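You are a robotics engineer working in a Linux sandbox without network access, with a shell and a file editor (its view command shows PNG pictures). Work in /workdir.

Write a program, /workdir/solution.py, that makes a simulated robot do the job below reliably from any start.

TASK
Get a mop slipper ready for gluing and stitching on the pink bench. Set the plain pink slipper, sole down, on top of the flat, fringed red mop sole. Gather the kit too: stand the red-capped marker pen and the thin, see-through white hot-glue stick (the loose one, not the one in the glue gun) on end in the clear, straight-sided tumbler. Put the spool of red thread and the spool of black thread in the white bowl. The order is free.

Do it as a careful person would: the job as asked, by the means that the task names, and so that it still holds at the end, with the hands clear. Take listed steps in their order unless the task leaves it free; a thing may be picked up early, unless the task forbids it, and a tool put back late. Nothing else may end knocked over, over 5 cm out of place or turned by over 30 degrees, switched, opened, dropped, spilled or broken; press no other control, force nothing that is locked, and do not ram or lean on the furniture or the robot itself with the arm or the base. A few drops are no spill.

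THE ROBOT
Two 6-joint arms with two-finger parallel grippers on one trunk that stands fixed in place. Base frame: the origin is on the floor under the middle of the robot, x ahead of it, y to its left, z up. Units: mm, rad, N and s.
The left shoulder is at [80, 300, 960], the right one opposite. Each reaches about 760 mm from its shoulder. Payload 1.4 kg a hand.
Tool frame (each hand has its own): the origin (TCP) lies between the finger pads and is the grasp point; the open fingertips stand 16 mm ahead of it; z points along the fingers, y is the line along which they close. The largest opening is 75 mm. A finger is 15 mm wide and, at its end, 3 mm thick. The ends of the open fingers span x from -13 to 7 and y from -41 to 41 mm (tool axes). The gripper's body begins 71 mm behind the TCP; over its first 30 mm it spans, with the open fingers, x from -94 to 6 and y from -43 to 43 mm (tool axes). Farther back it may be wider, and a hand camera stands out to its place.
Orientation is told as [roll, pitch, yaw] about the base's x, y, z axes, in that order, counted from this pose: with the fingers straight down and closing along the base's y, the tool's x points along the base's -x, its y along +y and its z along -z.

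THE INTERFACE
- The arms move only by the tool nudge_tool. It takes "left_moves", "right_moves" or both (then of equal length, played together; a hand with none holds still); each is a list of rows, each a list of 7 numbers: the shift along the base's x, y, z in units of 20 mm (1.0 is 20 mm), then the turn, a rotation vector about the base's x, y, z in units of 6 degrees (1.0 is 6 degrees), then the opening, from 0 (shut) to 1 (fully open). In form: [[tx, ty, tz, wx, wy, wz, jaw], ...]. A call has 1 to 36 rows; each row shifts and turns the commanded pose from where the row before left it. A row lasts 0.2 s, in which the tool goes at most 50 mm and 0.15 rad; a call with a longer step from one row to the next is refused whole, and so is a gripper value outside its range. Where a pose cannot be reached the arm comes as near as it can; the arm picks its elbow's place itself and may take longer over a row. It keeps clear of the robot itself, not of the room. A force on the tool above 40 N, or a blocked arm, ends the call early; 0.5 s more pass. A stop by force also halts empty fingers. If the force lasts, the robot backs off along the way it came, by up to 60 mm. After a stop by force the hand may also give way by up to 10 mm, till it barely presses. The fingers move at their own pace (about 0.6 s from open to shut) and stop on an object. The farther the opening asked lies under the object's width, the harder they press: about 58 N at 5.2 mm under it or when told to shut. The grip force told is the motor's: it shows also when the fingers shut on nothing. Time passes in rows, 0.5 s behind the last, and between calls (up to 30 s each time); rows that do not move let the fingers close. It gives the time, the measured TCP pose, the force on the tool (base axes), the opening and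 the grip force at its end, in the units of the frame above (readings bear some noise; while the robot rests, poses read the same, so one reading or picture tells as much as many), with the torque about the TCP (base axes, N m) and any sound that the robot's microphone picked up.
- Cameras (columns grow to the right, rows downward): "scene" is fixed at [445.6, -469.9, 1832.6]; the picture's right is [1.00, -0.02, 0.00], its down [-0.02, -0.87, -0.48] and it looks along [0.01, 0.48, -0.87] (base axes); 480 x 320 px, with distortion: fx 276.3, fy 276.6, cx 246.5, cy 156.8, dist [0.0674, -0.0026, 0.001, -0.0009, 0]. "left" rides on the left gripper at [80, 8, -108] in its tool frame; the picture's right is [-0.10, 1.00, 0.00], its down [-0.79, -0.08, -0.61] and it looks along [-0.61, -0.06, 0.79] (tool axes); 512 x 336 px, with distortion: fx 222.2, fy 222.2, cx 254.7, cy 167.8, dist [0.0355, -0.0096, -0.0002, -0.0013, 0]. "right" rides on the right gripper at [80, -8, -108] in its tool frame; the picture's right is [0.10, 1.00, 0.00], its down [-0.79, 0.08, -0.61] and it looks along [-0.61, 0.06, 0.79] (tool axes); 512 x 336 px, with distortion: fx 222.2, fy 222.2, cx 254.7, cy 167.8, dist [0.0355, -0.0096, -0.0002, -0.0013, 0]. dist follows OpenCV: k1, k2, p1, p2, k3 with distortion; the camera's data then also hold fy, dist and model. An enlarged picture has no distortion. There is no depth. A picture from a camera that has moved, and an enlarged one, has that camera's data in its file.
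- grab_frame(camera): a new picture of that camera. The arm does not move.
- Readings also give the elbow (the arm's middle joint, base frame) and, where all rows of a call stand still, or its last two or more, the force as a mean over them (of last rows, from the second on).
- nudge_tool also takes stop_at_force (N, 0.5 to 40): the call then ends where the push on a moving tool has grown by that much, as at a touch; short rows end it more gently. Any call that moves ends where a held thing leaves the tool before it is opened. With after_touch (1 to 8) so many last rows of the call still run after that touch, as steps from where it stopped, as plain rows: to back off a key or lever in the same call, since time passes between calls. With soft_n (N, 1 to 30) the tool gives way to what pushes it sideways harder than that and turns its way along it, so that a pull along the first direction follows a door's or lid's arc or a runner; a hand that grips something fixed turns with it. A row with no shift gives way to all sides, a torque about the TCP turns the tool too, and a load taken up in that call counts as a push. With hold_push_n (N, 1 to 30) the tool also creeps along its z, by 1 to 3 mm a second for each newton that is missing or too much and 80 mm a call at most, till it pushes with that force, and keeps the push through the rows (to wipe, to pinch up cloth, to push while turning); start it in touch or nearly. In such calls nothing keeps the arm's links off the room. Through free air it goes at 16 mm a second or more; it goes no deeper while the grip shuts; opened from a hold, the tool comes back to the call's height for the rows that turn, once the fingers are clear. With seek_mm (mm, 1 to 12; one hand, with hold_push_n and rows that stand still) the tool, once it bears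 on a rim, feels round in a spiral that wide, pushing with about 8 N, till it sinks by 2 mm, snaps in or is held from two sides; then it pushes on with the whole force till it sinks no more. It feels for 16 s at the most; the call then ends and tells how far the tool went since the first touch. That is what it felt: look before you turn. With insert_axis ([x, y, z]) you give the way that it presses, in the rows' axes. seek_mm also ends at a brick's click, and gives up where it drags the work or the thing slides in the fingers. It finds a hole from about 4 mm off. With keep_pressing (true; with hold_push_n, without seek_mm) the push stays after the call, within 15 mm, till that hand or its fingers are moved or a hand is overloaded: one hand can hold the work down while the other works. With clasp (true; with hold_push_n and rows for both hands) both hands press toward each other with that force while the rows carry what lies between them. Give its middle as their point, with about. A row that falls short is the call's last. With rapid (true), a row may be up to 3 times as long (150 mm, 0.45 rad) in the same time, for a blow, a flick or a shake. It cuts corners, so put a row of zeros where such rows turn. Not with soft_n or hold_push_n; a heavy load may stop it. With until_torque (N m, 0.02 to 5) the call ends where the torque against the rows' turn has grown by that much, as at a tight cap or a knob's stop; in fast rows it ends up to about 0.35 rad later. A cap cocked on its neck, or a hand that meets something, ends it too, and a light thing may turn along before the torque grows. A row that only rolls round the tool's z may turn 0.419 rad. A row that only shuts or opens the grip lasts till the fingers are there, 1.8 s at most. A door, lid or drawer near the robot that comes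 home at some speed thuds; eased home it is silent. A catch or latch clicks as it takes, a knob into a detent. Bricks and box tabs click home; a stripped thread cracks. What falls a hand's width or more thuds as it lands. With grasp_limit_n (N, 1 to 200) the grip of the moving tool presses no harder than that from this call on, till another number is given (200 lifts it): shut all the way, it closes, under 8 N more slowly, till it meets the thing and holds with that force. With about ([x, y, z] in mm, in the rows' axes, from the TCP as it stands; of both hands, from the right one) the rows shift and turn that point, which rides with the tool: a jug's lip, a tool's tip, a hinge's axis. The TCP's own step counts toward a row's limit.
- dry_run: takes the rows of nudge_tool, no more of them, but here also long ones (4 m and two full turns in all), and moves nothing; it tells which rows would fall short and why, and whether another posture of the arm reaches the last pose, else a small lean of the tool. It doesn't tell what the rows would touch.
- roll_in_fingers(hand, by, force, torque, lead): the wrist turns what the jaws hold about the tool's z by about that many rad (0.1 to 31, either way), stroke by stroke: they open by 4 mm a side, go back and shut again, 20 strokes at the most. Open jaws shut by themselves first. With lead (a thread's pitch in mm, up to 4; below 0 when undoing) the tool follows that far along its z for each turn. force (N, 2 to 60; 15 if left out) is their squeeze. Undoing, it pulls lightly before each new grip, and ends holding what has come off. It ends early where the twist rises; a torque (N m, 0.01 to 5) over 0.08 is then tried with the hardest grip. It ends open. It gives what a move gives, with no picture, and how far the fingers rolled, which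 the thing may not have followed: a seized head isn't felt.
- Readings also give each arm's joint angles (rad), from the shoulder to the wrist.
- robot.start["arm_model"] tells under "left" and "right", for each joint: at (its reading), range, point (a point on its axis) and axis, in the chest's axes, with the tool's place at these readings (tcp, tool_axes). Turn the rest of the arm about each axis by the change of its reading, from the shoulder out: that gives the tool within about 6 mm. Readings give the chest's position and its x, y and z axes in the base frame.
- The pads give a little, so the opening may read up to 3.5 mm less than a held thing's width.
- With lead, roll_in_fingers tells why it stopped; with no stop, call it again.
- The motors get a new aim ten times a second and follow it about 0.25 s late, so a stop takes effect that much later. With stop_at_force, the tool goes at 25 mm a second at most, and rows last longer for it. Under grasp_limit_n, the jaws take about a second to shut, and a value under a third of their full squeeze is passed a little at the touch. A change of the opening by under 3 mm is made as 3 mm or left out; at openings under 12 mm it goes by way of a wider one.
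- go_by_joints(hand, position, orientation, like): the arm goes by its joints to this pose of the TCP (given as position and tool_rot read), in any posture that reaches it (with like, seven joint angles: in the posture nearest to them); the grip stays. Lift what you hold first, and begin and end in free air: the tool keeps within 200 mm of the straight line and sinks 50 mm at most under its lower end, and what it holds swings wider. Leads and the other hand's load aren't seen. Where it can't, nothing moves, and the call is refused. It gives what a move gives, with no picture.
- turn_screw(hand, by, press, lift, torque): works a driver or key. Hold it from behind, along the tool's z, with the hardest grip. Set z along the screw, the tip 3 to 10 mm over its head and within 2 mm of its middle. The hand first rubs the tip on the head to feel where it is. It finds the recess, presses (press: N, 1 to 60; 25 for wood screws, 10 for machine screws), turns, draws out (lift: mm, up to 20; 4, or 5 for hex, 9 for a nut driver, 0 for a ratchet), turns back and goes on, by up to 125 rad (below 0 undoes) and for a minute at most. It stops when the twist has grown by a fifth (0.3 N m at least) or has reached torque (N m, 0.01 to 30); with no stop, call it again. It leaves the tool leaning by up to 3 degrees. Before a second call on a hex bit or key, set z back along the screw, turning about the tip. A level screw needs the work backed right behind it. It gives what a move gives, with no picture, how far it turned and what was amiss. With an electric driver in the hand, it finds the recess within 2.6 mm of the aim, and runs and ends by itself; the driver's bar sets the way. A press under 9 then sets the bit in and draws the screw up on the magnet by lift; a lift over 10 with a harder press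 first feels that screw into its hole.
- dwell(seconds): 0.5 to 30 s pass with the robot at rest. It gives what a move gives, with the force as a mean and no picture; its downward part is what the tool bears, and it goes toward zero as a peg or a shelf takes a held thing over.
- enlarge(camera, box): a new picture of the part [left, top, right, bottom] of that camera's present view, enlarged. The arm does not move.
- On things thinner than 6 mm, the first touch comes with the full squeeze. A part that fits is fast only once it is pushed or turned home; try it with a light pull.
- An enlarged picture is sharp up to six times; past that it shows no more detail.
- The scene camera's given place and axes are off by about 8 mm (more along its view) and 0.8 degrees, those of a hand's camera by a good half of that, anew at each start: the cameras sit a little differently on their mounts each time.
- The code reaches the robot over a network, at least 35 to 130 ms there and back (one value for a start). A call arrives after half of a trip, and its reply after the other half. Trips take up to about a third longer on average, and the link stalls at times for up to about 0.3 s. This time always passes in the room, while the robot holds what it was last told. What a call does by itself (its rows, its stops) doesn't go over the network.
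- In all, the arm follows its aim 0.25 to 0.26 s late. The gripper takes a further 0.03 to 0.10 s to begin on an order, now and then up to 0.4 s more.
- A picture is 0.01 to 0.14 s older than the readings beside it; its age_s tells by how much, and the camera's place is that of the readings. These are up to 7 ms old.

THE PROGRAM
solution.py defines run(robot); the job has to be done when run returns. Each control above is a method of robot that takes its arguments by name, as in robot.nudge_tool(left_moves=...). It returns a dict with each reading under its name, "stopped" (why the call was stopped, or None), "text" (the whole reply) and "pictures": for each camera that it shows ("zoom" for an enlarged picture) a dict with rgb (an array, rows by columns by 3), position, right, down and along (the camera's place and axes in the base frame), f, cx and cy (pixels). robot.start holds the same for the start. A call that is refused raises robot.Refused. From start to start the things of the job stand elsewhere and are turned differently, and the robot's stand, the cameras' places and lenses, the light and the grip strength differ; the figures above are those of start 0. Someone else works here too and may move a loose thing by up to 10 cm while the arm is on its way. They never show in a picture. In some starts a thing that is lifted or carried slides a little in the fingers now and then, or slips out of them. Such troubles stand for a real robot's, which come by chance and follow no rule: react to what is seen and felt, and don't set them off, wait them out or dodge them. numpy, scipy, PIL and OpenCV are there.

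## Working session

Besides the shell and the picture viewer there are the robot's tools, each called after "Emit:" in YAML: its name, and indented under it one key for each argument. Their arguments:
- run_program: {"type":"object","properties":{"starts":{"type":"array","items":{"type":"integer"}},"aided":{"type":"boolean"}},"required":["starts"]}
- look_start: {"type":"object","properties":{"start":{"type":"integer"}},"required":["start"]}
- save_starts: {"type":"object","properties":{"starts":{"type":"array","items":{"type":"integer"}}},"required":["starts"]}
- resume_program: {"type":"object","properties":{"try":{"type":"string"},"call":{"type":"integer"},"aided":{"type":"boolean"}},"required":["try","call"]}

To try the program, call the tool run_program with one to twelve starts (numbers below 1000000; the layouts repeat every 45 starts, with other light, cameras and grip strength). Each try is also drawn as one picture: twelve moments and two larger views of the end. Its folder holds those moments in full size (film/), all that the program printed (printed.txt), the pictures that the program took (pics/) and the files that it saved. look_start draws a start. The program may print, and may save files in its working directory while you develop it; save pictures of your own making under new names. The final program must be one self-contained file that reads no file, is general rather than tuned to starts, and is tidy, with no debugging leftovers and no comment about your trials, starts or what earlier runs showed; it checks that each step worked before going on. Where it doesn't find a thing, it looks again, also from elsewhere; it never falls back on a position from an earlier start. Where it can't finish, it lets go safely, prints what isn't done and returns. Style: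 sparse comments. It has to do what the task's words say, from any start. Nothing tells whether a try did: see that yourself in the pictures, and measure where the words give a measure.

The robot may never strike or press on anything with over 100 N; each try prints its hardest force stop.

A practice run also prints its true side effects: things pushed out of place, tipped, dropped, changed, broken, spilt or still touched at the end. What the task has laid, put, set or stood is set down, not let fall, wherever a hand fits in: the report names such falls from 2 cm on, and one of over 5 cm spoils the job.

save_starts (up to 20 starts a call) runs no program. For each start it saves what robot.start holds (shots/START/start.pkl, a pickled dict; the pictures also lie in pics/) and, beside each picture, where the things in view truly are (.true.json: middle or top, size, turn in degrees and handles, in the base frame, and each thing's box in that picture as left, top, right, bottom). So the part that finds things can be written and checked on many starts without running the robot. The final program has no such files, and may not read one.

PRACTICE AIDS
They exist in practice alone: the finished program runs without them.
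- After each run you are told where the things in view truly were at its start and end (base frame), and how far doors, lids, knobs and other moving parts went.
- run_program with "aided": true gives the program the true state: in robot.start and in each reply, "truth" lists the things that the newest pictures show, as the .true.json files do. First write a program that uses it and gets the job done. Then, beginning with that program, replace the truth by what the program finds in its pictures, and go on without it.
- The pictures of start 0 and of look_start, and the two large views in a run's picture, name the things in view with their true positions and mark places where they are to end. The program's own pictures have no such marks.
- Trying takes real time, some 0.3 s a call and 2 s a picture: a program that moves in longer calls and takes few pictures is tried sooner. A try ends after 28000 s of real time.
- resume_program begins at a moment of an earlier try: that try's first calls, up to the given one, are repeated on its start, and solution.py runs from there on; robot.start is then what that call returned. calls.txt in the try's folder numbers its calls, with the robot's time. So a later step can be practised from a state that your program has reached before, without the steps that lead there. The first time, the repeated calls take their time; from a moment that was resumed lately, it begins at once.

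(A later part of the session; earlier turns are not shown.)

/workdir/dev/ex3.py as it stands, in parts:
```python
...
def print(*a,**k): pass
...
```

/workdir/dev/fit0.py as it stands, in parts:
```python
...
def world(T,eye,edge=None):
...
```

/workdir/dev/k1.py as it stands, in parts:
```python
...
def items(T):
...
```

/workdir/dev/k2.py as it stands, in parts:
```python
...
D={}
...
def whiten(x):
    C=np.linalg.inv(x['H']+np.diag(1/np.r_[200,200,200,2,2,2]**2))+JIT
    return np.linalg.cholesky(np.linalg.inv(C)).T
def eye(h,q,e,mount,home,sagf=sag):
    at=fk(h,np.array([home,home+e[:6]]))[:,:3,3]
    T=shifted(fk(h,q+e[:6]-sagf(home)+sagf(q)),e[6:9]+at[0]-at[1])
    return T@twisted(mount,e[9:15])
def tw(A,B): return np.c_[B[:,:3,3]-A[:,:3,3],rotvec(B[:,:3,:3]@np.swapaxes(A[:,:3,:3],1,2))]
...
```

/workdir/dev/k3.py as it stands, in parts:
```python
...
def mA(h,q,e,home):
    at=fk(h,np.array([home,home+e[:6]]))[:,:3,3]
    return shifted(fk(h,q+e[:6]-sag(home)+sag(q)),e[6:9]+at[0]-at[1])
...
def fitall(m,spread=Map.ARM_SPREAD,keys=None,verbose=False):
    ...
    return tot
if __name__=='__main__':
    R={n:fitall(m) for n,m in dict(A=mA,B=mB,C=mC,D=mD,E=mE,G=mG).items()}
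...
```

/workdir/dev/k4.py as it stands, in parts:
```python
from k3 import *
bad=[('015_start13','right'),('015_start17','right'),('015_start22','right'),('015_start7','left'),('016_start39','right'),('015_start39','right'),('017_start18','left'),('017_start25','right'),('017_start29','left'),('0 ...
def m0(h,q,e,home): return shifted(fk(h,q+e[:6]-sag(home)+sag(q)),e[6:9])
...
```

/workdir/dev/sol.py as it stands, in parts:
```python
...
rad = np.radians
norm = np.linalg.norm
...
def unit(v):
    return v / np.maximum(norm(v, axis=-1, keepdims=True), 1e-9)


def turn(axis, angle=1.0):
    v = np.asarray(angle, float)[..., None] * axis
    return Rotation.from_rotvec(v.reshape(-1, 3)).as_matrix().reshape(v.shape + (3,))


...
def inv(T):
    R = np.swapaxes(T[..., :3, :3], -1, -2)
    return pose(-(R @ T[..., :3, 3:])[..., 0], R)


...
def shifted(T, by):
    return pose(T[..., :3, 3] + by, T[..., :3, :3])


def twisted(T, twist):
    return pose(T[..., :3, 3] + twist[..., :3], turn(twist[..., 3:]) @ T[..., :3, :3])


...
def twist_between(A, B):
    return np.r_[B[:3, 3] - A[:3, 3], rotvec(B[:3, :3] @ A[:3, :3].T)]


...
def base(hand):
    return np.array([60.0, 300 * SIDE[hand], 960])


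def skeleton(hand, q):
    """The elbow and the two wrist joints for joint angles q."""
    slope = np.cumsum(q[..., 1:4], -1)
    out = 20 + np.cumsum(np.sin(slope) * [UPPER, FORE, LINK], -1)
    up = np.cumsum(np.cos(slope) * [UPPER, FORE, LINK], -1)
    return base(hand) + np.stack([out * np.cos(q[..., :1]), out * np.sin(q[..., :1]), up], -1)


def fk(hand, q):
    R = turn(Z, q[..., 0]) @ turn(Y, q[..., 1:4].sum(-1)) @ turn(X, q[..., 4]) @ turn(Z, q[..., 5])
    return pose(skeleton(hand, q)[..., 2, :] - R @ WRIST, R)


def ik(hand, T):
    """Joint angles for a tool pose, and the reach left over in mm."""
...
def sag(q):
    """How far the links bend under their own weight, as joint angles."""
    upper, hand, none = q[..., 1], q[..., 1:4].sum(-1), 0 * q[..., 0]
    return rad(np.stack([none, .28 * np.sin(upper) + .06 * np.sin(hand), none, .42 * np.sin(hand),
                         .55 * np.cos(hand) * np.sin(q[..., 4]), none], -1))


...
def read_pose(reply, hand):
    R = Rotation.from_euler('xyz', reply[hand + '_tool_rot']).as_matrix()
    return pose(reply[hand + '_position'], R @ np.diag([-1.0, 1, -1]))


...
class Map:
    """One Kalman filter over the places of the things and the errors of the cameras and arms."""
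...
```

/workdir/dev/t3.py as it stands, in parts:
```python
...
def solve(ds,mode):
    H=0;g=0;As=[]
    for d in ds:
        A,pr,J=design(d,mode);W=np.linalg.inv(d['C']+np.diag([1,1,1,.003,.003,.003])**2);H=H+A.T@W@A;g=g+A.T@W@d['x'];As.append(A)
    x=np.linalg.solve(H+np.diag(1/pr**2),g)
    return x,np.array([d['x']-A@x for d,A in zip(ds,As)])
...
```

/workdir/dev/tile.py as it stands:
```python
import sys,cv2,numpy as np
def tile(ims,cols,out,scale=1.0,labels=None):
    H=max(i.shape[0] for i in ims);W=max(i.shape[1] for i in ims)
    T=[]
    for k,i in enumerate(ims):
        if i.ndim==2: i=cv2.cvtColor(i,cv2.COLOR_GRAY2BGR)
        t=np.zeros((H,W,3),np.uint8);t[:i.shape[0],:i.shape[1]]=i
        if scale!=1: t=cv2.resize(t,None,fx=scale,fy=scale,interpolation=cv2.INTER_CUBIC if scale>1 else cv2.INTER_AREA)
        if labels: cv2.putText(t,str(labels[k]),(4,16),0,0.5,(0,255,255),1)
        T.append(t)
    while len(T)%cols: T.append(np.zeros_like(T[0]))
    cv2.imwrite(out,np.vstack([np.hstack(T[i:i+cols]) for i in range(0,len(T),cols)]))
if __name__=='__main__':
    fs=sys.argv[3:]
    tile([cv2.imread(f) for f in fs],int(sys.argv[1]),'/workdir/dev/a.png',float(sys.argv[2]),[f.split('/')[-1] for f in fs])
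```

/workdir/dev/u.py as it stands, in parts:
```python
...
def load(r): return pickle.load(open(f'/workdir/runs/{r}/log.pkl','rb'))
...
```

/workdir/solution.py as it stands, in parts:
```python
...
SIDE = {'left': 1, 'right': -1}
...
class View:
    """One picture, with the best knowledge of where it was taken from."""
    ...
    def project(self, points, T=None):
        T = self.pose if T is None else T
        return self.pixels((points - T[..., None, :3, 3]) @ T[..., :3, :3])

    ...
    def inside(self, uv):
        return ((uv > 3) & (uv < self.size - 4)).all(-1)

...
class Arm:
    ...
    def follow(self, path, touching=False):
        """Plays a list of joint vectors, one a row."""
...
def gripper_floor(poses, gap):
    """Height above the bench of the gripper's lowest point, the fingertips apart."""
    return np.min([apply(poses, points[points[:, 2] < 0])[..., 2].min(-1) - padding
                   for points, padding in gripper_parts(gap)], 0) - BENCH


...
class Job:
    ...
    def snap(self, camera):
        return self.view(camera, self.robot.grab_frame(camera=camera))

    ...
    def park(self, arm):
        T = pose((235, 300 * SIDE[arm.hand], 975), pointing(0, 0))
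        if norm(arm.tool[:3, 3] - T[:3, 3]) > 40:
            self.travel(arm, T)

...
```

```bash
cd /workdir/dev; cat > k5.py <<'E'
from k3 import *
def raw(key):
    v,mount,home=D[key];h=key[1]
    R=fitall(mA,keys=[key])[key];e=R[1]
    print(key,np.degrees(e[:6]).round(1),e[6:12].round(1))
    for x,r in zip(v,R[2]):
        q=x['q'];nom=fk(h,q);T=x['true']@inv(twisted(mount,e[9:15]))
        C=np.linalg.inv(x['H']+np.diag(1/np.r_[200,200,200,2,2,2]**2))
        d=nom[:3,3]-x['true'][:3,3]; A=np.c_[np.eye(3),-np.cross(np.eye(3),d).T*-1]
        A=np.c_[np.eye(3),np.array([np.cross(a,d) for a in np.eye(3)]).T]
        t=twist_between(nom,T); m=twist_between(nom,mA(h,q,e,home))
        F=turn(Z,-q[0])
        print('  %3d'%x['i'],'H' if x['held'] else ' ',np.degrees(q).round(0).astype(int),'pos',(F@t[:3]).round(0),'+-',np.sqrt(np.diag(A@C@A.T)).round(0),'mod',(F@m[:3]).round(0),'rot',np.degrees(F@t[3:]).round(1),'+-%.1f'%np.degrees(np.sqrt(np.diag(C)[3:])).max(),'mod',np.degrees(F@m[3:]).round(1),'%.1f'%norm(r))
for k in sys.argv[1:]: raw((k[:-1],'left' if k[-1]=='l' else 'right'))
E
python3 k5.py 015_start17r 017_start25r 015_start22r 015_start13r | sed -e 's/  */ /g; s/\[ /[/g; s/\.\([] ]\)/\1/g'
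```

```text
('015_start17', 'right') [-1.1 0.8 -0.3 5.1 1.3 -0.7] [-6.4 -0.5 0.8 1.6 -1.2 0.1]
 22 [8 12 73 81 0 0] pos [-1 -3 -4] +- [2 1 1] mod [-5 -3 -4] rot [-1.4 5.8 -0.6] +-0.4 mod [-1.3 5.6 -0.6] 2.5
 24 [14 21 66 66 -2 27] pos [-2 -5 -11] +- [1 1 1] mod [-4 -6 -11] rot [-1.3 5.8 -0.8] +-0.3 mod [-1.4 5.8 -0.9] 1.5
 26 [-4 19 69 65 2 -32] pos [-1 1 -8] +- [2 1 1] mod [-7 -1 -10] rot [-1.4 6 -1 ] +-0.3 mod [-1.4 5.8 -0.9] 4.4
 69 [20 62 18 61 12 19] pos [-17 -9 -20] +- [4 7 3] mod [-4 -11 -19] rot [-2 6.9 -2.1] +-4.6 mod [-1.3 6.2 -1.2] 6.4
 80 [20 61 29 51 12 19] pos [-14 -11 -20] +- [26 18 11] mod [-5 -11 -19] rot [-1.8 6.7 -1.9] +-17.0 mod [-1.3 6.2 -1.2] 3.6
 92 H [24 29 74 33 -1 0] pos [-3 -11 -16] +- [1 1 0] mod [-2 -11 -18] rot [-0.3 4.7 -1 ] +-0.6 mod [-1.4 5.9 -1.4] 4.3
 101 H [24 32 82 21 -1 1] pos [-1 -10 -17] +- [0 0 0] mod [-3 -11 -18] rot [-1 6.3 -1 ] +-0.4 mod [-1.4 5.9 -1.4] 2.9
 110 [8 46 43 67 -1 0] pos [-8 -6 -10] +- [1 0 0] mod [-6 -6 -11] rot [-1.5 6.3 -1.2] +-0.4 mod [-1.4 5.8 -0.8] 2.6
 114 [8 48 48 60 -1 0] pos [-8 -5 -10] +- [1 1 0] mod [-7 -6 -11] rot [-1.4 6.3 -1.1] +-0.3 mod [-1.4 5.8 -0.8] 2.3
 121 H [25 43 48 68 -1 1] pos [-6 -10 -9] +- [0 0 1] mod [-5 -10 -10] rot [-1.2 4.9 -0.3] +-0.5 mod [-1.4 5.8 -0.8] 3.0
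 129 H [25 44 57 57 -1 1] pos [-3 -11 -8] +- [0 0 0] mod [-5 -10 -10] rot [-1.1 4.4 -0 ] +-0.7 mod [-1.4 5.8 -0.8] 3.7
 138 [-16 52 38 86 -12 83] pos [-12 -2 -12] +- [5 4 5] mod [-9 1 -9] rot [-0.4 5 0.3] +-3.3 mod [-1.4 5.6 -0.4] 2.6
 145 [-16 55 46 74 -13 83] pos [-11 3 -13] +- [1 1 2] mod [-9 1 -9] rot [-0.1 4.4 0.4] +-1.9 mod [-1.4 5.6 -0.4] 3.4
 172 [11 65 16 89 23 -96] pos [-14 -7 -8] +- [0 1 1] mod [-5 -5 -9] rot [-1.4 6.1 -0 ] +-0.5 mod [-1.1 6.1 -0.5] 6.4
 179 [11 69 22 81 23 -95] pos [-15 -8 -9] +- [36 13 8] mod [-5 -5 -8] rot [-1.9 2.9 -0.3] +-58.2 mod [-1.1 6.1 -0.5] 5.5
 208 [8 7 78 76 -1 1] pos [4 -4 -15] +- [3 4 6] mod [-5 -3 -6] rot [-0.3 5.2 -0.3] +-0.7 mod [-1.4 5.6 -0.7] 3.6
 210 [15 16 72 60 -2 28] pos [-1 -6 -15] +- [2 2 1] mod [-3 -6 -13] rot [-1.3 5.4 -0.3] +-0.6 mod [-1.4 5.8 -1.1] 1.8
('017_start25', 'right') [0.9 1.1 -0.2 3.5 -0.1 4 ] [-2.9 1.1 -0.1 -2.2 1.1 -0.7]
 22 [8 12 73 80 0 0] pos [-1 -0 -4] +- [2 2 2] mod [-3 -1 -3] rot [1 4.5 -3.2] +-0.6 mod [0.9 4.6 -3 ] 1.8
 24 [14 20 66 66 -1 27] pos [2 -3 -9] +- [1 1 1] mod [-3 -1 -9] rot [1.6 5.1 -3.1] +-0.4 mod [1.8 4.8 -2.7] 3.8
 26 [-4 19 69 65 2 -32] pos [-1 3 -11] +- [1 1 1] mod [-2 3 -10] rot [2.1 4.5 -2.9] +-0.4 mod [1.8 4.6 -2.7] 1.5
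 54 [1 54 34 51 7 6] pos [-7 5 -18] +- [5 3 2] mod [-2 5 -17] rot [2.2 3.9 -1 ] +-1.5 mod [2.6 4.5 -2.1] 2.4
 58 [1 55 41 43 7 6] pos [-10 6 -15] +- [2 1 1] mod [-3 5 -18] rot [1.4 4.1 -1.6] +-1.5 mod [2.6 4.5 -2.1] 5.4
 67 H [23 59 23 54 1 -3] pos [-11 5 -21] +- [1 1 1] mod [-6 1 -19] rot [2.7 5.1 -0.8] +-0.5 mod [2.7 4.9 -2 ] 5.0
 82 [18 30 70 50 1 -3] pos [-4 -2 -9] +- [1 1 1] mod [-6 -0 -11] rot [0.6 4.7 -2.7] +-0.4 mod [1.9 4.7 -2.6] 4.5
 95 H [22 56 29 59 -9 -22] pos [-11 3 -19] +- [1 0 1] mod [-8 0 -16] rot [1.4 6 -1.1] +-0.6 mod [2.2 5.6 -2.3] 4.3
 101 H [21 66 17 64 -9 -22] pos [-11 6 -18] +- [4 0 1] mod [-9 0 -15] rot [3.2 5.3 -0.2] +-1.1 mod [1.9 5.6 -2.5] 6.6
 112 [10 38 67 33 11 11] pos [-0 -0 -14] +- [1 1 1] mod [-2 2 -16] rot [1.9 4.3 -2.5] +-0.6 mod [2.7 4.2 -2 ] 3.3
 119 [10 41 78 12 13 10] pos [-7 -0 -14] +- [16 73 5] mod [-3 2 -18] rot [0.9 1.3 -2.4] +-104.4 mod [2.9 4.1 -1.7] 4.7
 162 [-22 50 38 86 0 68] pos [-3 7 -6] +- [0 1 1] mod [0 6 -7] rot [1.5 4.2 -3.4] +-0.7 mod [0.3 4.7 -3.1] 3.9
 167 [-22 53 44 77 0 69] pos [-5 8 -5] +- [39 4 2] mod [-1 7 -7] rot [2.2 -0.4 -3.4] +-67.0 mod [0.3 4.7 -3.1] 2.5
('015_start22', 'right') [-0.2 0.3 -0.3 4.3 0.8 -3.2] [-1.5 -0.3 -1.4 -2.3 1 2.6]
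 22 [8 12 73 81 0 0] pos [-0 -1 -9] +- [1 1 2] mod [-2 -2 -5] rot [-1.4 3.5 2.9] +-0.4 mod [-1.5 4.4 2.7] 3.0
 24 [14 20 66 66 -1 27] pos [2 -2 -11] +- [1 1 1] mod [-2 -4 -11] rot [-1.8 4.1 2.4] +-0.3 mod [-2.1 4.5 2.3] 3.2
 26 [-4 19 69 65 2 -31] pos [2 4 -12] +- [2 1 1] mod [-1 1 -9] rot [-1.9 4.2 2.5] +-0.4 mod [-2.1 4.7 2.3] 3.7
 64 [10 60 23 62 26 46] pos [-12 -3 -13] +- [6 6 4] mod [-3 -2 -16] rot [0.1 4.6 -1.8] +-67.6 mod [-2.1 6.2 1.8] 3.0
 68 [10 63 25 58 26 46] pos [-12 -5 -14] +- [7 6 3] mod [-3 -2 -15] rot [1.2 3.7 -2 ] +-67.9 mod [-2 6.2 1.9] 4.1
 83 H [25 61 22 46 -1 3] pos [-2 -10 -20] +- [15 8 0] mod [1 -8 -20] rot [-2.7 5.3 -1.5] +-72.7 mod [-2.9 4.8 1.3] 2.5
 102 [16 48 40 63 -1 3] pos [0 -0 -11] +- [1 1 1] mod [-1 -5 -12] rot [-2.5 4.7 1.8] +-0.6 mod [-2.2 4.7 2.3] 3.9
 118 H [25 61 19 59 -1 3] pos [-5 -9 -20] +- [3 25 0] mod [-0 -8 -17] rot [-2.5 5.1 -1.5] +-62.6 mod [-2.7 4.8 1.7] 4.1
 130 H [25 67 17 59 -1 3] pos [-7 -9 -18] +- [3 26 0] mod [-1 -8 -16] rot [-2.4 5.3 -1.3] +-62.6 mod [-2.5 4.8 1.9] 5.2
 144 [33 30 77 69 11 -90] pos [-2 -4 -9] +- [4 2 5] mod [2 -7 -5] rot [-2.7 2.4 2.4] +-2.7 mod [-0.9 5.1 2.9] 1.7
 148 [33 34 83 57 11 -91] pos [-1 -10 3] +- [26 25 24] mod [2 -7 -6] rot [-2.2 0.1 2.3] +-52.3 mod [-0.9 5.1 2.9] 1.1
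 171 [-21 41 55 65 -20 -49] pos [-5 7 -6] +- [5 3 6] mod [-3 5 -10] rot [-2.1 3.8 2.6] +-1.6 mod [-1.8 3.5 2.4] 2.6
('015_start13', 'right') [0.3 0 -0 3.7 1.3 1.6] [-0.2 0.5 -0.2 -1.2 -7.1 -0.1]
 22 [8 12 73 80 0 0] pos [-0 0 -4] +- [1 2 1] mod [-1 -2 -4] rot [-1.4 3.9 -2 ] +-0.4 mod [-1 3.7 -1.5] 1.8
 24 [14 21 66 66 -1 27] pos [1 -4 -8] +- [1 1 1] mod [-0 -3 -8] rot [-0.7 4 -1.7] +-0.4 mod [-0.5 3.9 -1.7] 1.0
 26 [-4 19 69 65 2 -32] pos [0 0 -9] +- [2 1 1] mod [-1 2 -8] rot [-0.5 4.3 -1.5] +-0.4 mod [-0.5 3.8 -1.7] 1.7
 68 [16 60 25 46 -9 -10] pos [-3 8 -9] +- [22 119 59] mod [1 -3 -16] rot [-1.6 1.4 0.6] +-8.8 mod [0.2 4.4 -1.8] 5.1
 72 [18 42 56 37 -9 -9] pos [0 -3 -13] +- [1 1 0] mod [1 -3 -14] rot [0.2 3.8 -1.7] +-0.6 mod [0 4.3 -1.8] 1.2
 75 [19 34 69 31 -9 -10] pos [1 -3 -14] +- [1 1 0] mod [1 -4 -14] rot [-0.5 4.5 -2.4] +-0.5 mod [0.1 4.3 -1.8] 2.3
 83 [19 38 75 22 -9 -10] pos [1 -3 -14] +- [3 4 2] mod [1 -4 -14] rot [0.2 3.3 -2.1] +-3.1 mod [0.1 4.3 -1.8] 0.7
 92 H [33 34 71 27 -1 -1] pos [-2 -10 -13] +- [1 1 0] mod [-0 -7 -14] rot [1 3.1 -2.1] +-0.8 mod [0.2 4.1 -1.8] 3.7
 117 [8 9 76 77 -1 -1] pos [0 0 -4] +- [1 1 1] mod [-1 -2 -5] rot [-1.3 4.2 -2 ] +-0.4 mod [-0.9 3.8 -1.6] 2.3
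 136 [14 59 22 66 4 9] pos [-9 2 -12] +- [6 6 3] mod [-0 -2 -11] rot [-0.5 3.3 -1.6] +-4.2 mod [-0.3 4 -1.7] 5.5
 143 [14 58 33 56 4 8] pos [-6 0 -10] +- [7 3 4] mod [-0 -2 -11] rot [-0.5 2.8 -1.3] +-69.5 mod [-0.3 4 -1.7] 2.1
 162 H [34 53 41 48 -1 -1] pos [-3 -10 1] +- [3 2 1] mod [-2 -7 -12] rot [-0.4 0.2 -3.3] +-1.4 mod [-0.2 4.1 -1.8] 10.0
 185 [-12 33 71 69 -13 104] pos [-1 -2 -7] +- [9 7 6] mod [1 3 -7] rot [1.7 3.4 -1 ] +-5.8 mod [-1.3 4.1 -1.4] 0.9
 189 [-11 37 79 57 -13 104] pos [-1 2 -8] +- [2 3 5] mod [1 2 -8] rot [2 3 -1.2] +-4.2 mod [-1.3 4.1 -1.4] 1.3
```

```bash
cd /workdir/dev; python3 k5.py 015_start20r 017_start33r 017_start27r 017_start26r 017_start18l | sed -e 's/  */ /g; s/\[ /[/g; s/\.\([] ]\)/\1/g' | awk '!($1>185 && $1<999)'; python3 - <<'E'
from u import *
L=load('015_start17')
for i in (21,68,91,109,171):
    r=L[i][2]
    if 'right_position' in r: print(i,np.degrees(r['right_joint angles']),np.degrees(ik('right',read_pose(r,'right'))[0]),r['right_elbow'],skeleton('right',ik('right',read_pose(r,'right'))[0])[0], r['chest position'])
E
```

```text
('015_start20', 'right') [-0.1 0.3 0.2 -4 0 -0.8] [1.3 -0.2 -0.4 -2.5 0.9 0.9]
 22 [8 12 73 81 -1 0] pos [4 2 4] +- [1 1 1] mod [2 2 4] rot [-0.5 -3 0.7] +-0.3 mod [-0.2 -3.4 0.6] 1.9
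 24 [14 20 66 66 -2 27] pos [0 4 6] +- [1 1 0] mod [1 3 7] rot [-0.4 -3.5 0.6] +-0.2 mod [-0.4 -3.3 0.6] 1.0
 26 [-4 19 69 65 2 -31] pos [-0 0 7] +- [1 1 1] mod [1 -1 7] rot [-0.3 -3.3 0.4] +-0.2 mod [-0.4 -3.2 0.6] 1.5
 75 [25 64 23 51 40 38] pos [0 8 6] +- [3 2 2] mod [-2 6 6] rot [-0.2 -2.5 0.8] +-2.0 mod [-0.2 -2.5 0.5] 1.8
 91 H [27 32 81 14 -1 0] pos [-4 6 12] +- [1 1 0] mod [-2 6 10] rot [-0.1 -3.3 0.6] +-0.8 mod [-0.6 -3.1 0.3] 2.2
 107 [-5 63 21 57 -39 -39] pos [2 -7 4] +- [6 6 4] mod [-2 -2 6] rot [0.3 -1.8 -1.1] +-68.2 mod [-0.6 -3.5 0.2] 2.6
 115 [-5 70 20 57 -39 -39] pos [2 -3 -0] +- [12 13 9] mod [-2 -3 5] rot [-0.3 -0.7 -0.6] +-68.3 mod [-0.6 -3.5 0.2] 2.8
 130 H [28 30 76 32 0 0] pos [0 6 9] +- [0 0 0] mod [0 6 9] rot [-0.1 -3.5 0.6] +-0.3 mod [-0.5 -3.1 0.5] 1.6
 145 [24 18 96 40 21 33] pos [3 4 9] +- [1 0 1] mod [1 6 7] rot [-0.3 -2.6 0.8] +-0.2 mod [-0.2 -3 0.6] 2.8
 150 [24 24 103 25 21 32] pos [-3 6 10] +- [4 1 2] mod [-0 6 7] rot [0 -3.1 1.2] +-1.4 mod [-0.2 -3 0.6] 1.5
('017_start33', 'right') [-0.5 0.2 0.2 -2.9 -1.7 0.9] [0.4 -0.1 -0.3 -1.9 -3.8 1.7]
 22 [9 12 73 80 0 0] pos [1 1 3] +- [1 1 1] mod [0 2 3] rot [2 -2.4 -0.8] +-0.4 mod [1.9 -2.4 -0.9] 0.8
 24 [14 21 66 66 -2 27] pos [-2 3 6] +- [1 1 1] mod [-1 2 5] rot [1.8 -2.5 -0.6] +-0.3 mod [1.9 -2.3 -0.5] 1.3
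 26 [-4 19 69 65 2 -32] pos [-1 -1 5] +- [1 1 1] mod [-0 -2 4] rot [1.7 -2.5 -0.6] +-0.3 mod [1.9 -2.3 -0.5] 1.2
 62 [9 48 39 78 1 -1] pos [-1 1 3] +- [1 1 1] mod [-0 0 1] rot [1.7 -2.1 -0.8] +-0.5 mod [1.9 -2.3 -0.9] 1.6
 67 [9 48 48 68 1 -1] pos [-2 1 3] +- [1 0 1] mod [-0 0 1] rot [1.8 -1.7 -0.6] +-0.5 mod [1.9 -2.3 -0.9] 2.3
 76 H [26 56 26 75 1 -1] pos [-1 2 0] +- [1 0 0] mod [-0 3 2] rot [2.1 -2.8 -0.6] +-0.4 mod [1.9 -2.2 -0.6] 2.5
 82 H [26 62 26 73 1 -1] pos [1 2 -0] +- [0 1 0] mod [-1 3 1] rot [1.8 -2.6 0.5] +-4.6 mod [1.9 -2.2 -0.8] 2.4
 91 [22 65 16 58 16 17] pos [1 4 2] +- [5 7 5] mod [-2 2 3] rot [0.6 -0.5 -0.1] +-5.1 mod [1.9 -2.3 0.1] 1.1
 105 H [26 31 72 40 1 -1] pos [-2 3 7] +- [0 0 0] mod [-2 3 5] rot [2.1 -2.9 0.1] +-0.7 mod [1.9 -2.2 -0.2] 2.0
 112 H [26 35 78 30 1 -1] pos [-3 4 9] +- [43 26 25] mod [-2 3 5] rot [2.1 -2.5 -0.4] +-8.1 mod [1.9 -2.2 -0.2] 2.2
 121 [12 62 15 95 4 18] pos [5 1 -5] +- [1 1 1] mod [0 1 -0] rot [1.9 -1.5 -1.2] +-0.6 mod [1.9 -2.4 -1.1] 5.2
 128 [12 63 28 84 4 18] pos [-0 1 -2] +- [1 0 0] mod [-0 1 -1] rot [1.9 -1.6 -1 ] +-0.4 mod [1.8 -2.4 -1.2] 1.8
 150 [-20 29 76 55 -17 -37] pos [0 -6 6] +- [5 3 7] mod [1 -5 4] rot [2 -1.3 -0.9] +-2.0 mod [1.8 -2 -0.7] 1.3
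('017_start27', 'right') [-0 0 0.1 -2.5 1.6 2.4] [0.2 0 0.3 -1.4 0.9 0.6]
 22 [8 13 73 81 0 0] pos [-1 1 4] +- [1 1 2] mod [1 1 3] rot [-1 -2.6 -3 ] +-0.3 mod [-0.9 -2.4 -2.7] 1.2
 24 [14 21 67 66 -1 27] pos [2 3 5] +- [1 1 1] mod [1 2 5] rot [-0.1 -2.1 -3 ] +-0.3 mod [-0.3 -2.2 -2.9] 1.0
 60 [6 65 19 49 -2 -3] pos [-1 1 5] +- [5 3 3] mod [-2 1 5] rot [0.6 -1.4 0.1] +-68.2 mod [0.6 -1.9 -2.8] 0.2
 66 [6 66 29 40 -2 -3] pos [-3 1 5] +- [6 3 1] mod [-3 1 5] rot [0.5 -1.2 0.5] +-67.6 mod [0.6 -1.9 -2.8] 0.3
 77 H [23 66 18 49 -19 -19] pos [3 0 2] +- [0 1 0] mod [-1 3 4] rot [1.5 -1.3 -2.7] +-0.4 mod [0.5 -1.1 -2.8] 5.1
 116 H [27 64 28 52 -2 -3] pos [-0 0 8] +- [125 157 58] mod [0 4 4] rot [1.6 -1.1 -0 ] +-16.9 mod [0.2 -1.9 -2.9] 2.8
 126 [9 61 20 74 -3 -5] pos [2 1 3] +- [2 1 1] mod [-0 1 3] rot [-0.9 -1.9 -3.2] +-0.4 mod [-0.5 -2 -2.9] 2.2
 130 [9 65 26 67 -3 -5] pos [-3 -1 4] +- [29 33 14] mod [-0 1 3] rot [1.3 0.3 -2 ] +-80.0 mod [-0.6 -2 -2.8] 1.5
 154 [27 50 39 92 -2 -60] pos [-0 6 3] +- [1 1 1] mod [1 3 1] rot [-2.2 -2.2 -1.9] +-0.5 mod [-1.6 -2.3 -2.4] 2.9
 159 [28 52 48 82 -1 -60] pos [-1 4 2] +- [1 1 1] mod [1 3 1] rot [-1.7 -2.3 -1.6] +-0.8 mod [-1.7 -2.3 -2.4] 2.0
('017_start26', 'right') [-1.1 0.2 0.1 -2.5 -2 -4.2] [0.1 0.1 -0.2 7 -0.2 -3.7]
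 22 [9 13 73 81 0 0] pos [2 3 5] +- [2 1 1] mod [1 1 3] rot [1.1 -1.8 3.5] +-0.5 mod [0.9 -2.3 3.5] 1.6
 24 [14 21 66 66 -2 27] pos [-1 3 6] +- [1 1 1] mod [-1 1 4] rot [-0.2 -2.1 3.8] +-0.3 mod [-0.3 -2.2 3.6] 1.7
 26 [-4 19 69 65 2 -32] pos [1 -2 11] +- [3 1 3] mod [0 -2 5] rot [-0.6 -1.2 3.8] +-0.9 mod [-0.2 -2 3.6] 2.6
 62 [15 66 20 46 -26 -20] pos [6 -7 3] +- [5 4 2] mod [-1 -4 5] rot [-1 -0.9 -1.5] +-6.0 mod [-1.6 -3.7 2.8] 2.6
 75 H [31 43 60 30 2 3] pos [-1 0 4] +- [0 1 0] mod [0 0 5] rot [-1.4 -2.3 3.1] +-1.0 mod [-1.8 -1.8 3.2] 2.0
 89 [14 58 26 62 9 13] pos [-2 -1 4] +- [4 2 2] mod [-1 -2 3] rot [-1.9 -1.5 2.5] +-2.3 mod [-0.7 -1.3 3.5] 1.1
 93 [14 58 36 52 8 13] pos [-1 -1 4] +- [3 3 2] mod [-2 -2 3] rot [-2 0.4 1.2] +-4.7 mod [-0.6 -1.3 3.5] 1.1
 105 H [31 42 55 46 2 3] pos [1 2 3] +- [0 0 0] mod [1 1 4] rot [-0.8 -2.3 2.7] +-1.1 mod [-1 -1.8 3.5] 2.1
 109 H [31 45 61 37 2 4] pos [8 3 5] +- [121 133 49] mod [1 1 4] rot [-0.4 -0.8 1.4] +-17.4 mod [-1 -1.8 3.5] 1.4
 118 [10 60 21 78 0 -1] pos [1 -3 2] +- [2 1 1] mod [0 -2 2] rot [-0.4 -2.1 3.3] +-0.6 mod [0.3 -2 3.6] 2.0
 123 [10 63 30 69 0 -1] pos [4 -2 -3] +- [42 35 24] mod [-0 -2 1] rot [-2.4 0.8 3.3] +-77.8 mod [0.5 -2 3.6] 1.5
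 145 [5 45 49 88 2 -66] pos [2 7 -2] +- [72 19 4] mod [2 1 -2] rot [-0 -1.7 4 ] +-50.7 mod [2.1 -2.2 3.1] 1.9
 151 [6 47 58 78 2 -66] pos [1 2 -2] +- [35 9 3] mod [2 1 -2] rot [-0.6 -1.2 3.6] +-62.4 mod [2.1 -2.1 3.1] 1.1
('017_start18', 'left') [0.5 0.7 -0 3.3 -2.2 3.2] [-1 0.8 -10.7 -11.3 -2.2 -10.8]
 15 [-8 12 73 80 0 -1] pos [-2 4 -18] +- [1 2 2] mod [1 3 -14] rot [3.1 3.6 -2.5] +-0.4 mod [2.8 4.1 -2.1] 2.6
 17 [-14 20 67 66 2 -27] pos [2 2 -23] +- [1 1 1] mod [2 5 -20] rot [3.5 4.1 -2 ] +-0.2 mod [3.3 4.2 -1.4] 3.0
 19 [4 19 68 65 -2 32] pos [-1 -0 -20] +- [2 1 3] mod [-1 0 -17] rot [3.3 3.6 -1.2] +-0.5 mod [3.3 4.3 -1.5] 1.8
 30 [-9 41 55 41 -3 -11] pos [2 4 -25] +- [1 2 1] mod [1 5 -25] rot [3.1 4.7 -0.7] +-0.3 mod [3.7 4.6 -0.5] 2.1
 33 [-12 58 27 43 -5 -11] pos [-1 8 -31] +- [6 4 4] mod [2 6 -29] rot [3.7 5.1 1 ] +-2.3 mod [3.8 4.8 0.1] 2.4
 40 [-12 59 34 36 -6 -11] pos [2 8 -30] +- [4 3 2] mod [2 6 -29] rot [3.4 4.7 0.5] +-1.8 mod [3.8 4.9 0.1] 1.6
 53 H [10 50 48 33 -5 -10] pos [-1 4 -30] +- [20 15 8] mod [-2 1 -28] rot [-0.4 3.7 0.3] +-5.2 mod [3.8 4.8 -0 ] 2.1
 60 H [10 51 51 26 -5 -11] pos [0 2 -30] +- [13 12 3] mod [-3 1 -28] rot [-0.4 3.6 0.5] +-4.5 mod [3.8 4.8 0.1] 2.9
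 159 [-15 79 14 15 18 -86] pos [1 4 -28] +- [13 32 8] mod [13 5 -38] rot [1.7 5.9 4.2] +-61.5 mod [3.6 3.7 1.5] 1.9
 168 [-15 84 12 16 19 -87] pos [-7 4 -32] +- [16 5 7] mod [11 5 -38] rot [1.9 6.7 3.4] +-3.6 mod [3.7 3.6 1.3] 2.2
 179 [-15 78 16 14 18 -86] pos [1 3 -27] +- [14 33 8] mod [13 5 -38] rot [1.5 5.7 4 ] +-61.1 mod [3.6 3.7 1.5] 1.9
 183 [-15 84 10 17 18 -86] pos [1 5 -33] +- [4 4 4] mod [12 5 -38] rot [2 7.2 3.3] +-3.1 mod [3.6 3.7 1.4] 2.5
21 [ 8.48 12.72  0.   86.17 66.92 89.78 -0.29] [ 8.46 12.43 72.64 80.62 -0.2  -0.35] [136.9, -287.9, 1218.0] [ 135.97 -288.7  1217.82] [-0.1, 0.2, 959.8]
```

```bash
cd /workdir/dev; cat > k6.py <<'E'
from k3 import *
def jac(h,q):
    T=fk(h,q)
    return np.stack([tw(T,fk(h,q+1e-5*e))/1e-5 for e in np.eye(6)],-1)
JC={}
def mF(lam,rho,allc=False):
    def m(h,q,e,home):
        at=fk(h,np.array([home,home+e[:6]]))[:,:3,3]
        c=at[0]-at[1]+e[6:9]*allc
        k=(h,q.tobytes())
        if k not in JC: JC[k]=jac(h,q)
        J=JC[k]*np.r_[1,1,1,rho,rho,rho][:,None]
        dq=(np.swapaxes(J,1,2)@np.linalg.solve(J@np.swapaxes(J,1,2)+lam**2*np.eye(6),np.r_[c,0,0,0][:,None]*np.ones((len(q),1,1))))[...,0]
        return shifted(fk(h,q+e[:6]+dq-sag(home)+sag(q)),e[6:9]*(not allc))
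    return m
if __name__=='__main__':
  keys=[k for k in D if len(D[k][0])>=9 or k in(('015_start7','left'),('017_start29','left'))]
  print('A',sum(x[0] for x in fitall(mA,keys=keys).values()))
  for lam,rho in ((10,300),(20,300),(30,300),(50,300),(30,100),(30,1000),(50,1000)):
    print(lam,rho,sum(x[0] for x in fitall(mF(lam,rho),keys=keys).values()),flush=True)
E
python3 k6.py;  python3 - <<'E'
from u import *
L=load('015_start17')
for i in (67,68,79,90,91,109,170,171):
    r=L[i][2]
    if 'right_position' in r: print(i,np.degrees(r['right_joint angles']),np.degrees(ik('right',read_pose(r,'right'))[0]),r['right_elbow'],skeleton('right',ik('right',read_pose(r,'right'))[0])[0], r['chest position'])
E
```

```text
A 2192.2796680405013
10 300 1846.9224091152535
20 300 1785.9240959630029
30 300 1807.9930011240378
50 300 1868.5756240977344
30 100 2347.087844305413
30 1000 1713.025085923506
50 1000 1755.0498257339357
67 [ 20.28  61.99   0.    30.71  47.38 101.81  18.68] [20.36 61.67 17.68 60.81 11.77 18.65] [296.9, -212.0, 1084.0] [ 296.61 -212.19 1085.29] [-0.1, 0.2, 959.8]
90 [24.41 28.71  0.   87.61 19.19 88.69  0.29] [24.44 28.57 74.04 32.97 -1.26  0.35] [194.2, -239.1, 1192.0] [ 193.14 -239.49 1191.86] [-0.1, 0.2, 959.8]
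170 [ 11.12  65.37   0.    29.62  75.11 112.99 -96.03] [ 11.04  65.13  16.23  88.62  22.97 -96.04] [314.8, -249.9, 1070.1] [ 314.72 -250.29 1071.02] [-0.1, 0.2, 959.8]
```

```bash
cd /workdir/dev; cat > k7.py <<'E'
from k6 import *
for key,(v,mount,home) in D.items():
    for x in v: x['W']=whiten(x)
def globalfit(m,g0,gs,spread=Map.ARM_SPREAD,iters=7,keys=None):
    keys=keys or list(D); g=np.array(g0,float); gs=np.array(gs,float); n=len(spread); E={k:np.zeros(n) for k in keys}
    for it in range(iters):
        S=np.eye(len(g)); b=-(g-g0)/gs; store={}; cost=0; RS={}
        for k in keys:
            v,mount,home=D[k];h=k[1]
            q=np.array([x['q'] for x in v]);T=np.array([x['true'] for x in v]);Wh=np.array([x['W'] for x in v])
            def res(e,g):
                e2=e*spread
                return np.einsum('nij,nj->ni',Wh,tw(m(h,q,e2,home,g)@twisted(mount,e2[9:15]),T)).ravel()
            e=E[k]; r=res(e,g)
            Je=np.array([(res(e+1e-4*x,g)-r)/1e-4 for x in np.eye(n)]).T
            Jg=np.array([(res(e,g+1e-4*x*gs)-r)/1e-4 for x in np.eye(len(g))]).reshape(len(g),len(r)).T
            w=1/np.sqrt(1+(r/2)**2) if it else np.full(len(r),.5)
            cost+=(8*(np.sqrt(1+(r/2)**2)-1)).sum()+e@e; RS[k]=r.reshape(-1,6)
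            A=Je.T@(Je*w[:,None])+np.eye(n);B=Je.T@(Jg*w[:,None]);be=-Je.T@(w*r)-e
            Ai=np.linalg.inv(A);S+=Jg.T@(Jg*w[:,None])-B.T@Ai@B;b+=-Jg.T@(w*r)-B.T@Ai@be;store[k]=(Ai,B,be)
        dg=np.linalg.solve(S,b);g=g+dg*gs
        for k,(Ai,B,be) in store.items(): E[k]=E[k]+Ai@(be-B@dg)
    return cost,g,np.sqrt(np.diag(np.linalg.inv(S)))*gs,{k:e*spread for k,e in E.items()},RS
KN=rad([10,20,30,45,60,80,105])
def mN(h,q,e,home,g):
    at=fk(h,np.array([home,home+e[:6]]))[:,:3,3];c=at[0]-at[1]
    u=unit(skeleton(h,q)[:,1]-base(h));cu=u@c
    f=np.interp(q[:,2],KN,np.r_[g[:5],0,g[5]]);f2=np.interp(q[:,2],KN,np.r_[g[6:11],0,g[11]]);f0=np.interp(q[:,2],KN,np.r_[g[12:17],0,g[17]])
    return shifted(fk(h,q+e[:6]-sag(home)+sag(q)),e[6:9]+c+u*(f*cu+f2*cu**2/20+f0)[:,None])
if __name__=='__main__':
    c,g,s,E,RS=globalfit(lambda h,q,e,home,g:mA(h,q,e,home),[0],[1]);print('A',c)
    c,g,s,E,RS=globalfit(mN,np.zeros(18),np.r_[np.ones(12),np.full(6,5)]);print(c);print(g.reshape(3,6));print(s.reshape(3,6))
    for lam,rho in ((30,1000),(20,3000),(40,3000)):
        f=mF(lam,rho);print(lam,rho,globalfit(lambda h,q,e,home,g:f(h,q,e,home),[0],[1])[0])
E
time python3 k7.py
```

```text
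A 2689.8504247647998
2029.776043237709
[[-0.29 -0.3  -0.09  0.04 -0.07 -0.21]
 [-0.53 -0.41 -0.43 -0.37 -0.03  0.06]
 [-0.09  0.86  0.17  0.2   0.83 -0.39]]
[[0.19 0.05 0.06 0.07 0.05 0.15]
 [0.2  0.06 0.08 0.09 0.07 0.19]
 [1.46 0.37 0.4  0.46 0.35 1.88]]
30 1000 2104.7790455433696
20 3000 2120.858524614606
40 3000 2125.4454978006993
real	0m10.554s
user	0m10.712s
sys	0m0.044s
```

```bash
cd /workdir/dev; cat mk.py; cat > exp_cal.py <<'E'


import pickle as _pk
_LOG = []
class _Proxy:
    def __init__(s, r): s._r = r; s.start = r.start; s.Refused = r.Refused; _LOG.append(('start', None, r.start))
    def __getattr__(s, n):
        def f(**k):
            rep = getattr(s._r, n)(**k); _LOG.append((n, k, rep)); return rep
        return f
def run(robot):
    p = _Proxy(robot); job = Job(p); rng = np.random.default_rng(1)
    pts = np.array([t['centre'] for t in robot.start['truth'] if t['name'] in ('white bowl', 'thread spool', 'marker pen', 'mop sole', 'right-foot plain slipper', 'tumbler')])
    try:
        for h, arm in job.arms.items():
            job.snap(h); cam = View(robot.start['pictures'][h], h); Q = []
            for el in (8, 12, 16, 20, 25, 30, 37, 45, 55, 68, 82, 100) * 3:
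                n = 600
                q = rad(np.c_[-SIDE[h] * rng.uniform(-15, 35, n), rng.uniform(-5, 75, n), np.full(n, el), rng.uniform(10, 98, n), rng.uniform(-35, 35, n), rng.uniform(-110, 110, n)])
                T = fk(h, q); ok = (gripper_floor(T, 75) > 175) & (T[:, 2, 3] > 990) & (T[:, 2, 3] < 1130) & (T[:, 1, 3] * SIDE[h] > -60) & (T[:, 0, 3] > 330) & (T[:, 2, 2] < -.3)
                q, T = q[ok], T[ok]
                uv = cam.project(pts, T @ job.world.mount[h]); seen = (cam.inside(uv) & ((uv[..., 1] < 200) | (np.abs(uv[..., 0] - 255) > 140))).sum(1)
                k = np.nonzero(seen >= min(4, seen.max()))[0] if len(q) else []
                if len(k): Q.append(q[k[0]])
            while Q:
                q = Q.pop(int(np.argmin([np.abs(x - arm.q).max() for x in Q])))
                n = int(np.abs(q - arm.q).max() / .07) + 2; t = np.arange(1, n + 1)[:, None] / n
                try: arm.follow(arm.q + t * t * (3 - 2 * t) * (q - arm.q))
                except (Setback, p.Refused) as e: print(e)
                p.grab_frame(camera=h)
            with suppress(Setback): job.park(arm)
    finally:
        _pk.dump(_LOG, open('log.pkl', 'wb')); _pk.dump([(0, h, 0, 0, 0, 0, 0, v) for h, v in job.plain.items()], open('views.pkl', 'wb'))
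E
cp ../solution.py ../solution_dev_backup.py; python3 mk.py exp_cal.py; tail -3 ../solution.py
```

```text
import glob,sys
src=''.join(open(f).read() for f in sorted(glob.glob('/workdir/src/[a-y]_*.py')))
open('/workdir/dev/sol.py','w').write(src.rstrip()+'\n')
if len(sys.argv)>1:
    tail=''.join(open(f).read() for f in sys.argv[1:] if f!='final')
    open('/workdir/solution.py','w').write(src.rstrip()+'\n'+tail)
            with suppress(Setback): job.park(arm)
    finally:
        _pk.dump(_LOG, open('log.pkl', 'wb')); _pk.dump([(0, h, 0, 0, 0, 0, 0, v) for h, v in job.plain.items()], open('views.pkl', 'wb'))
```

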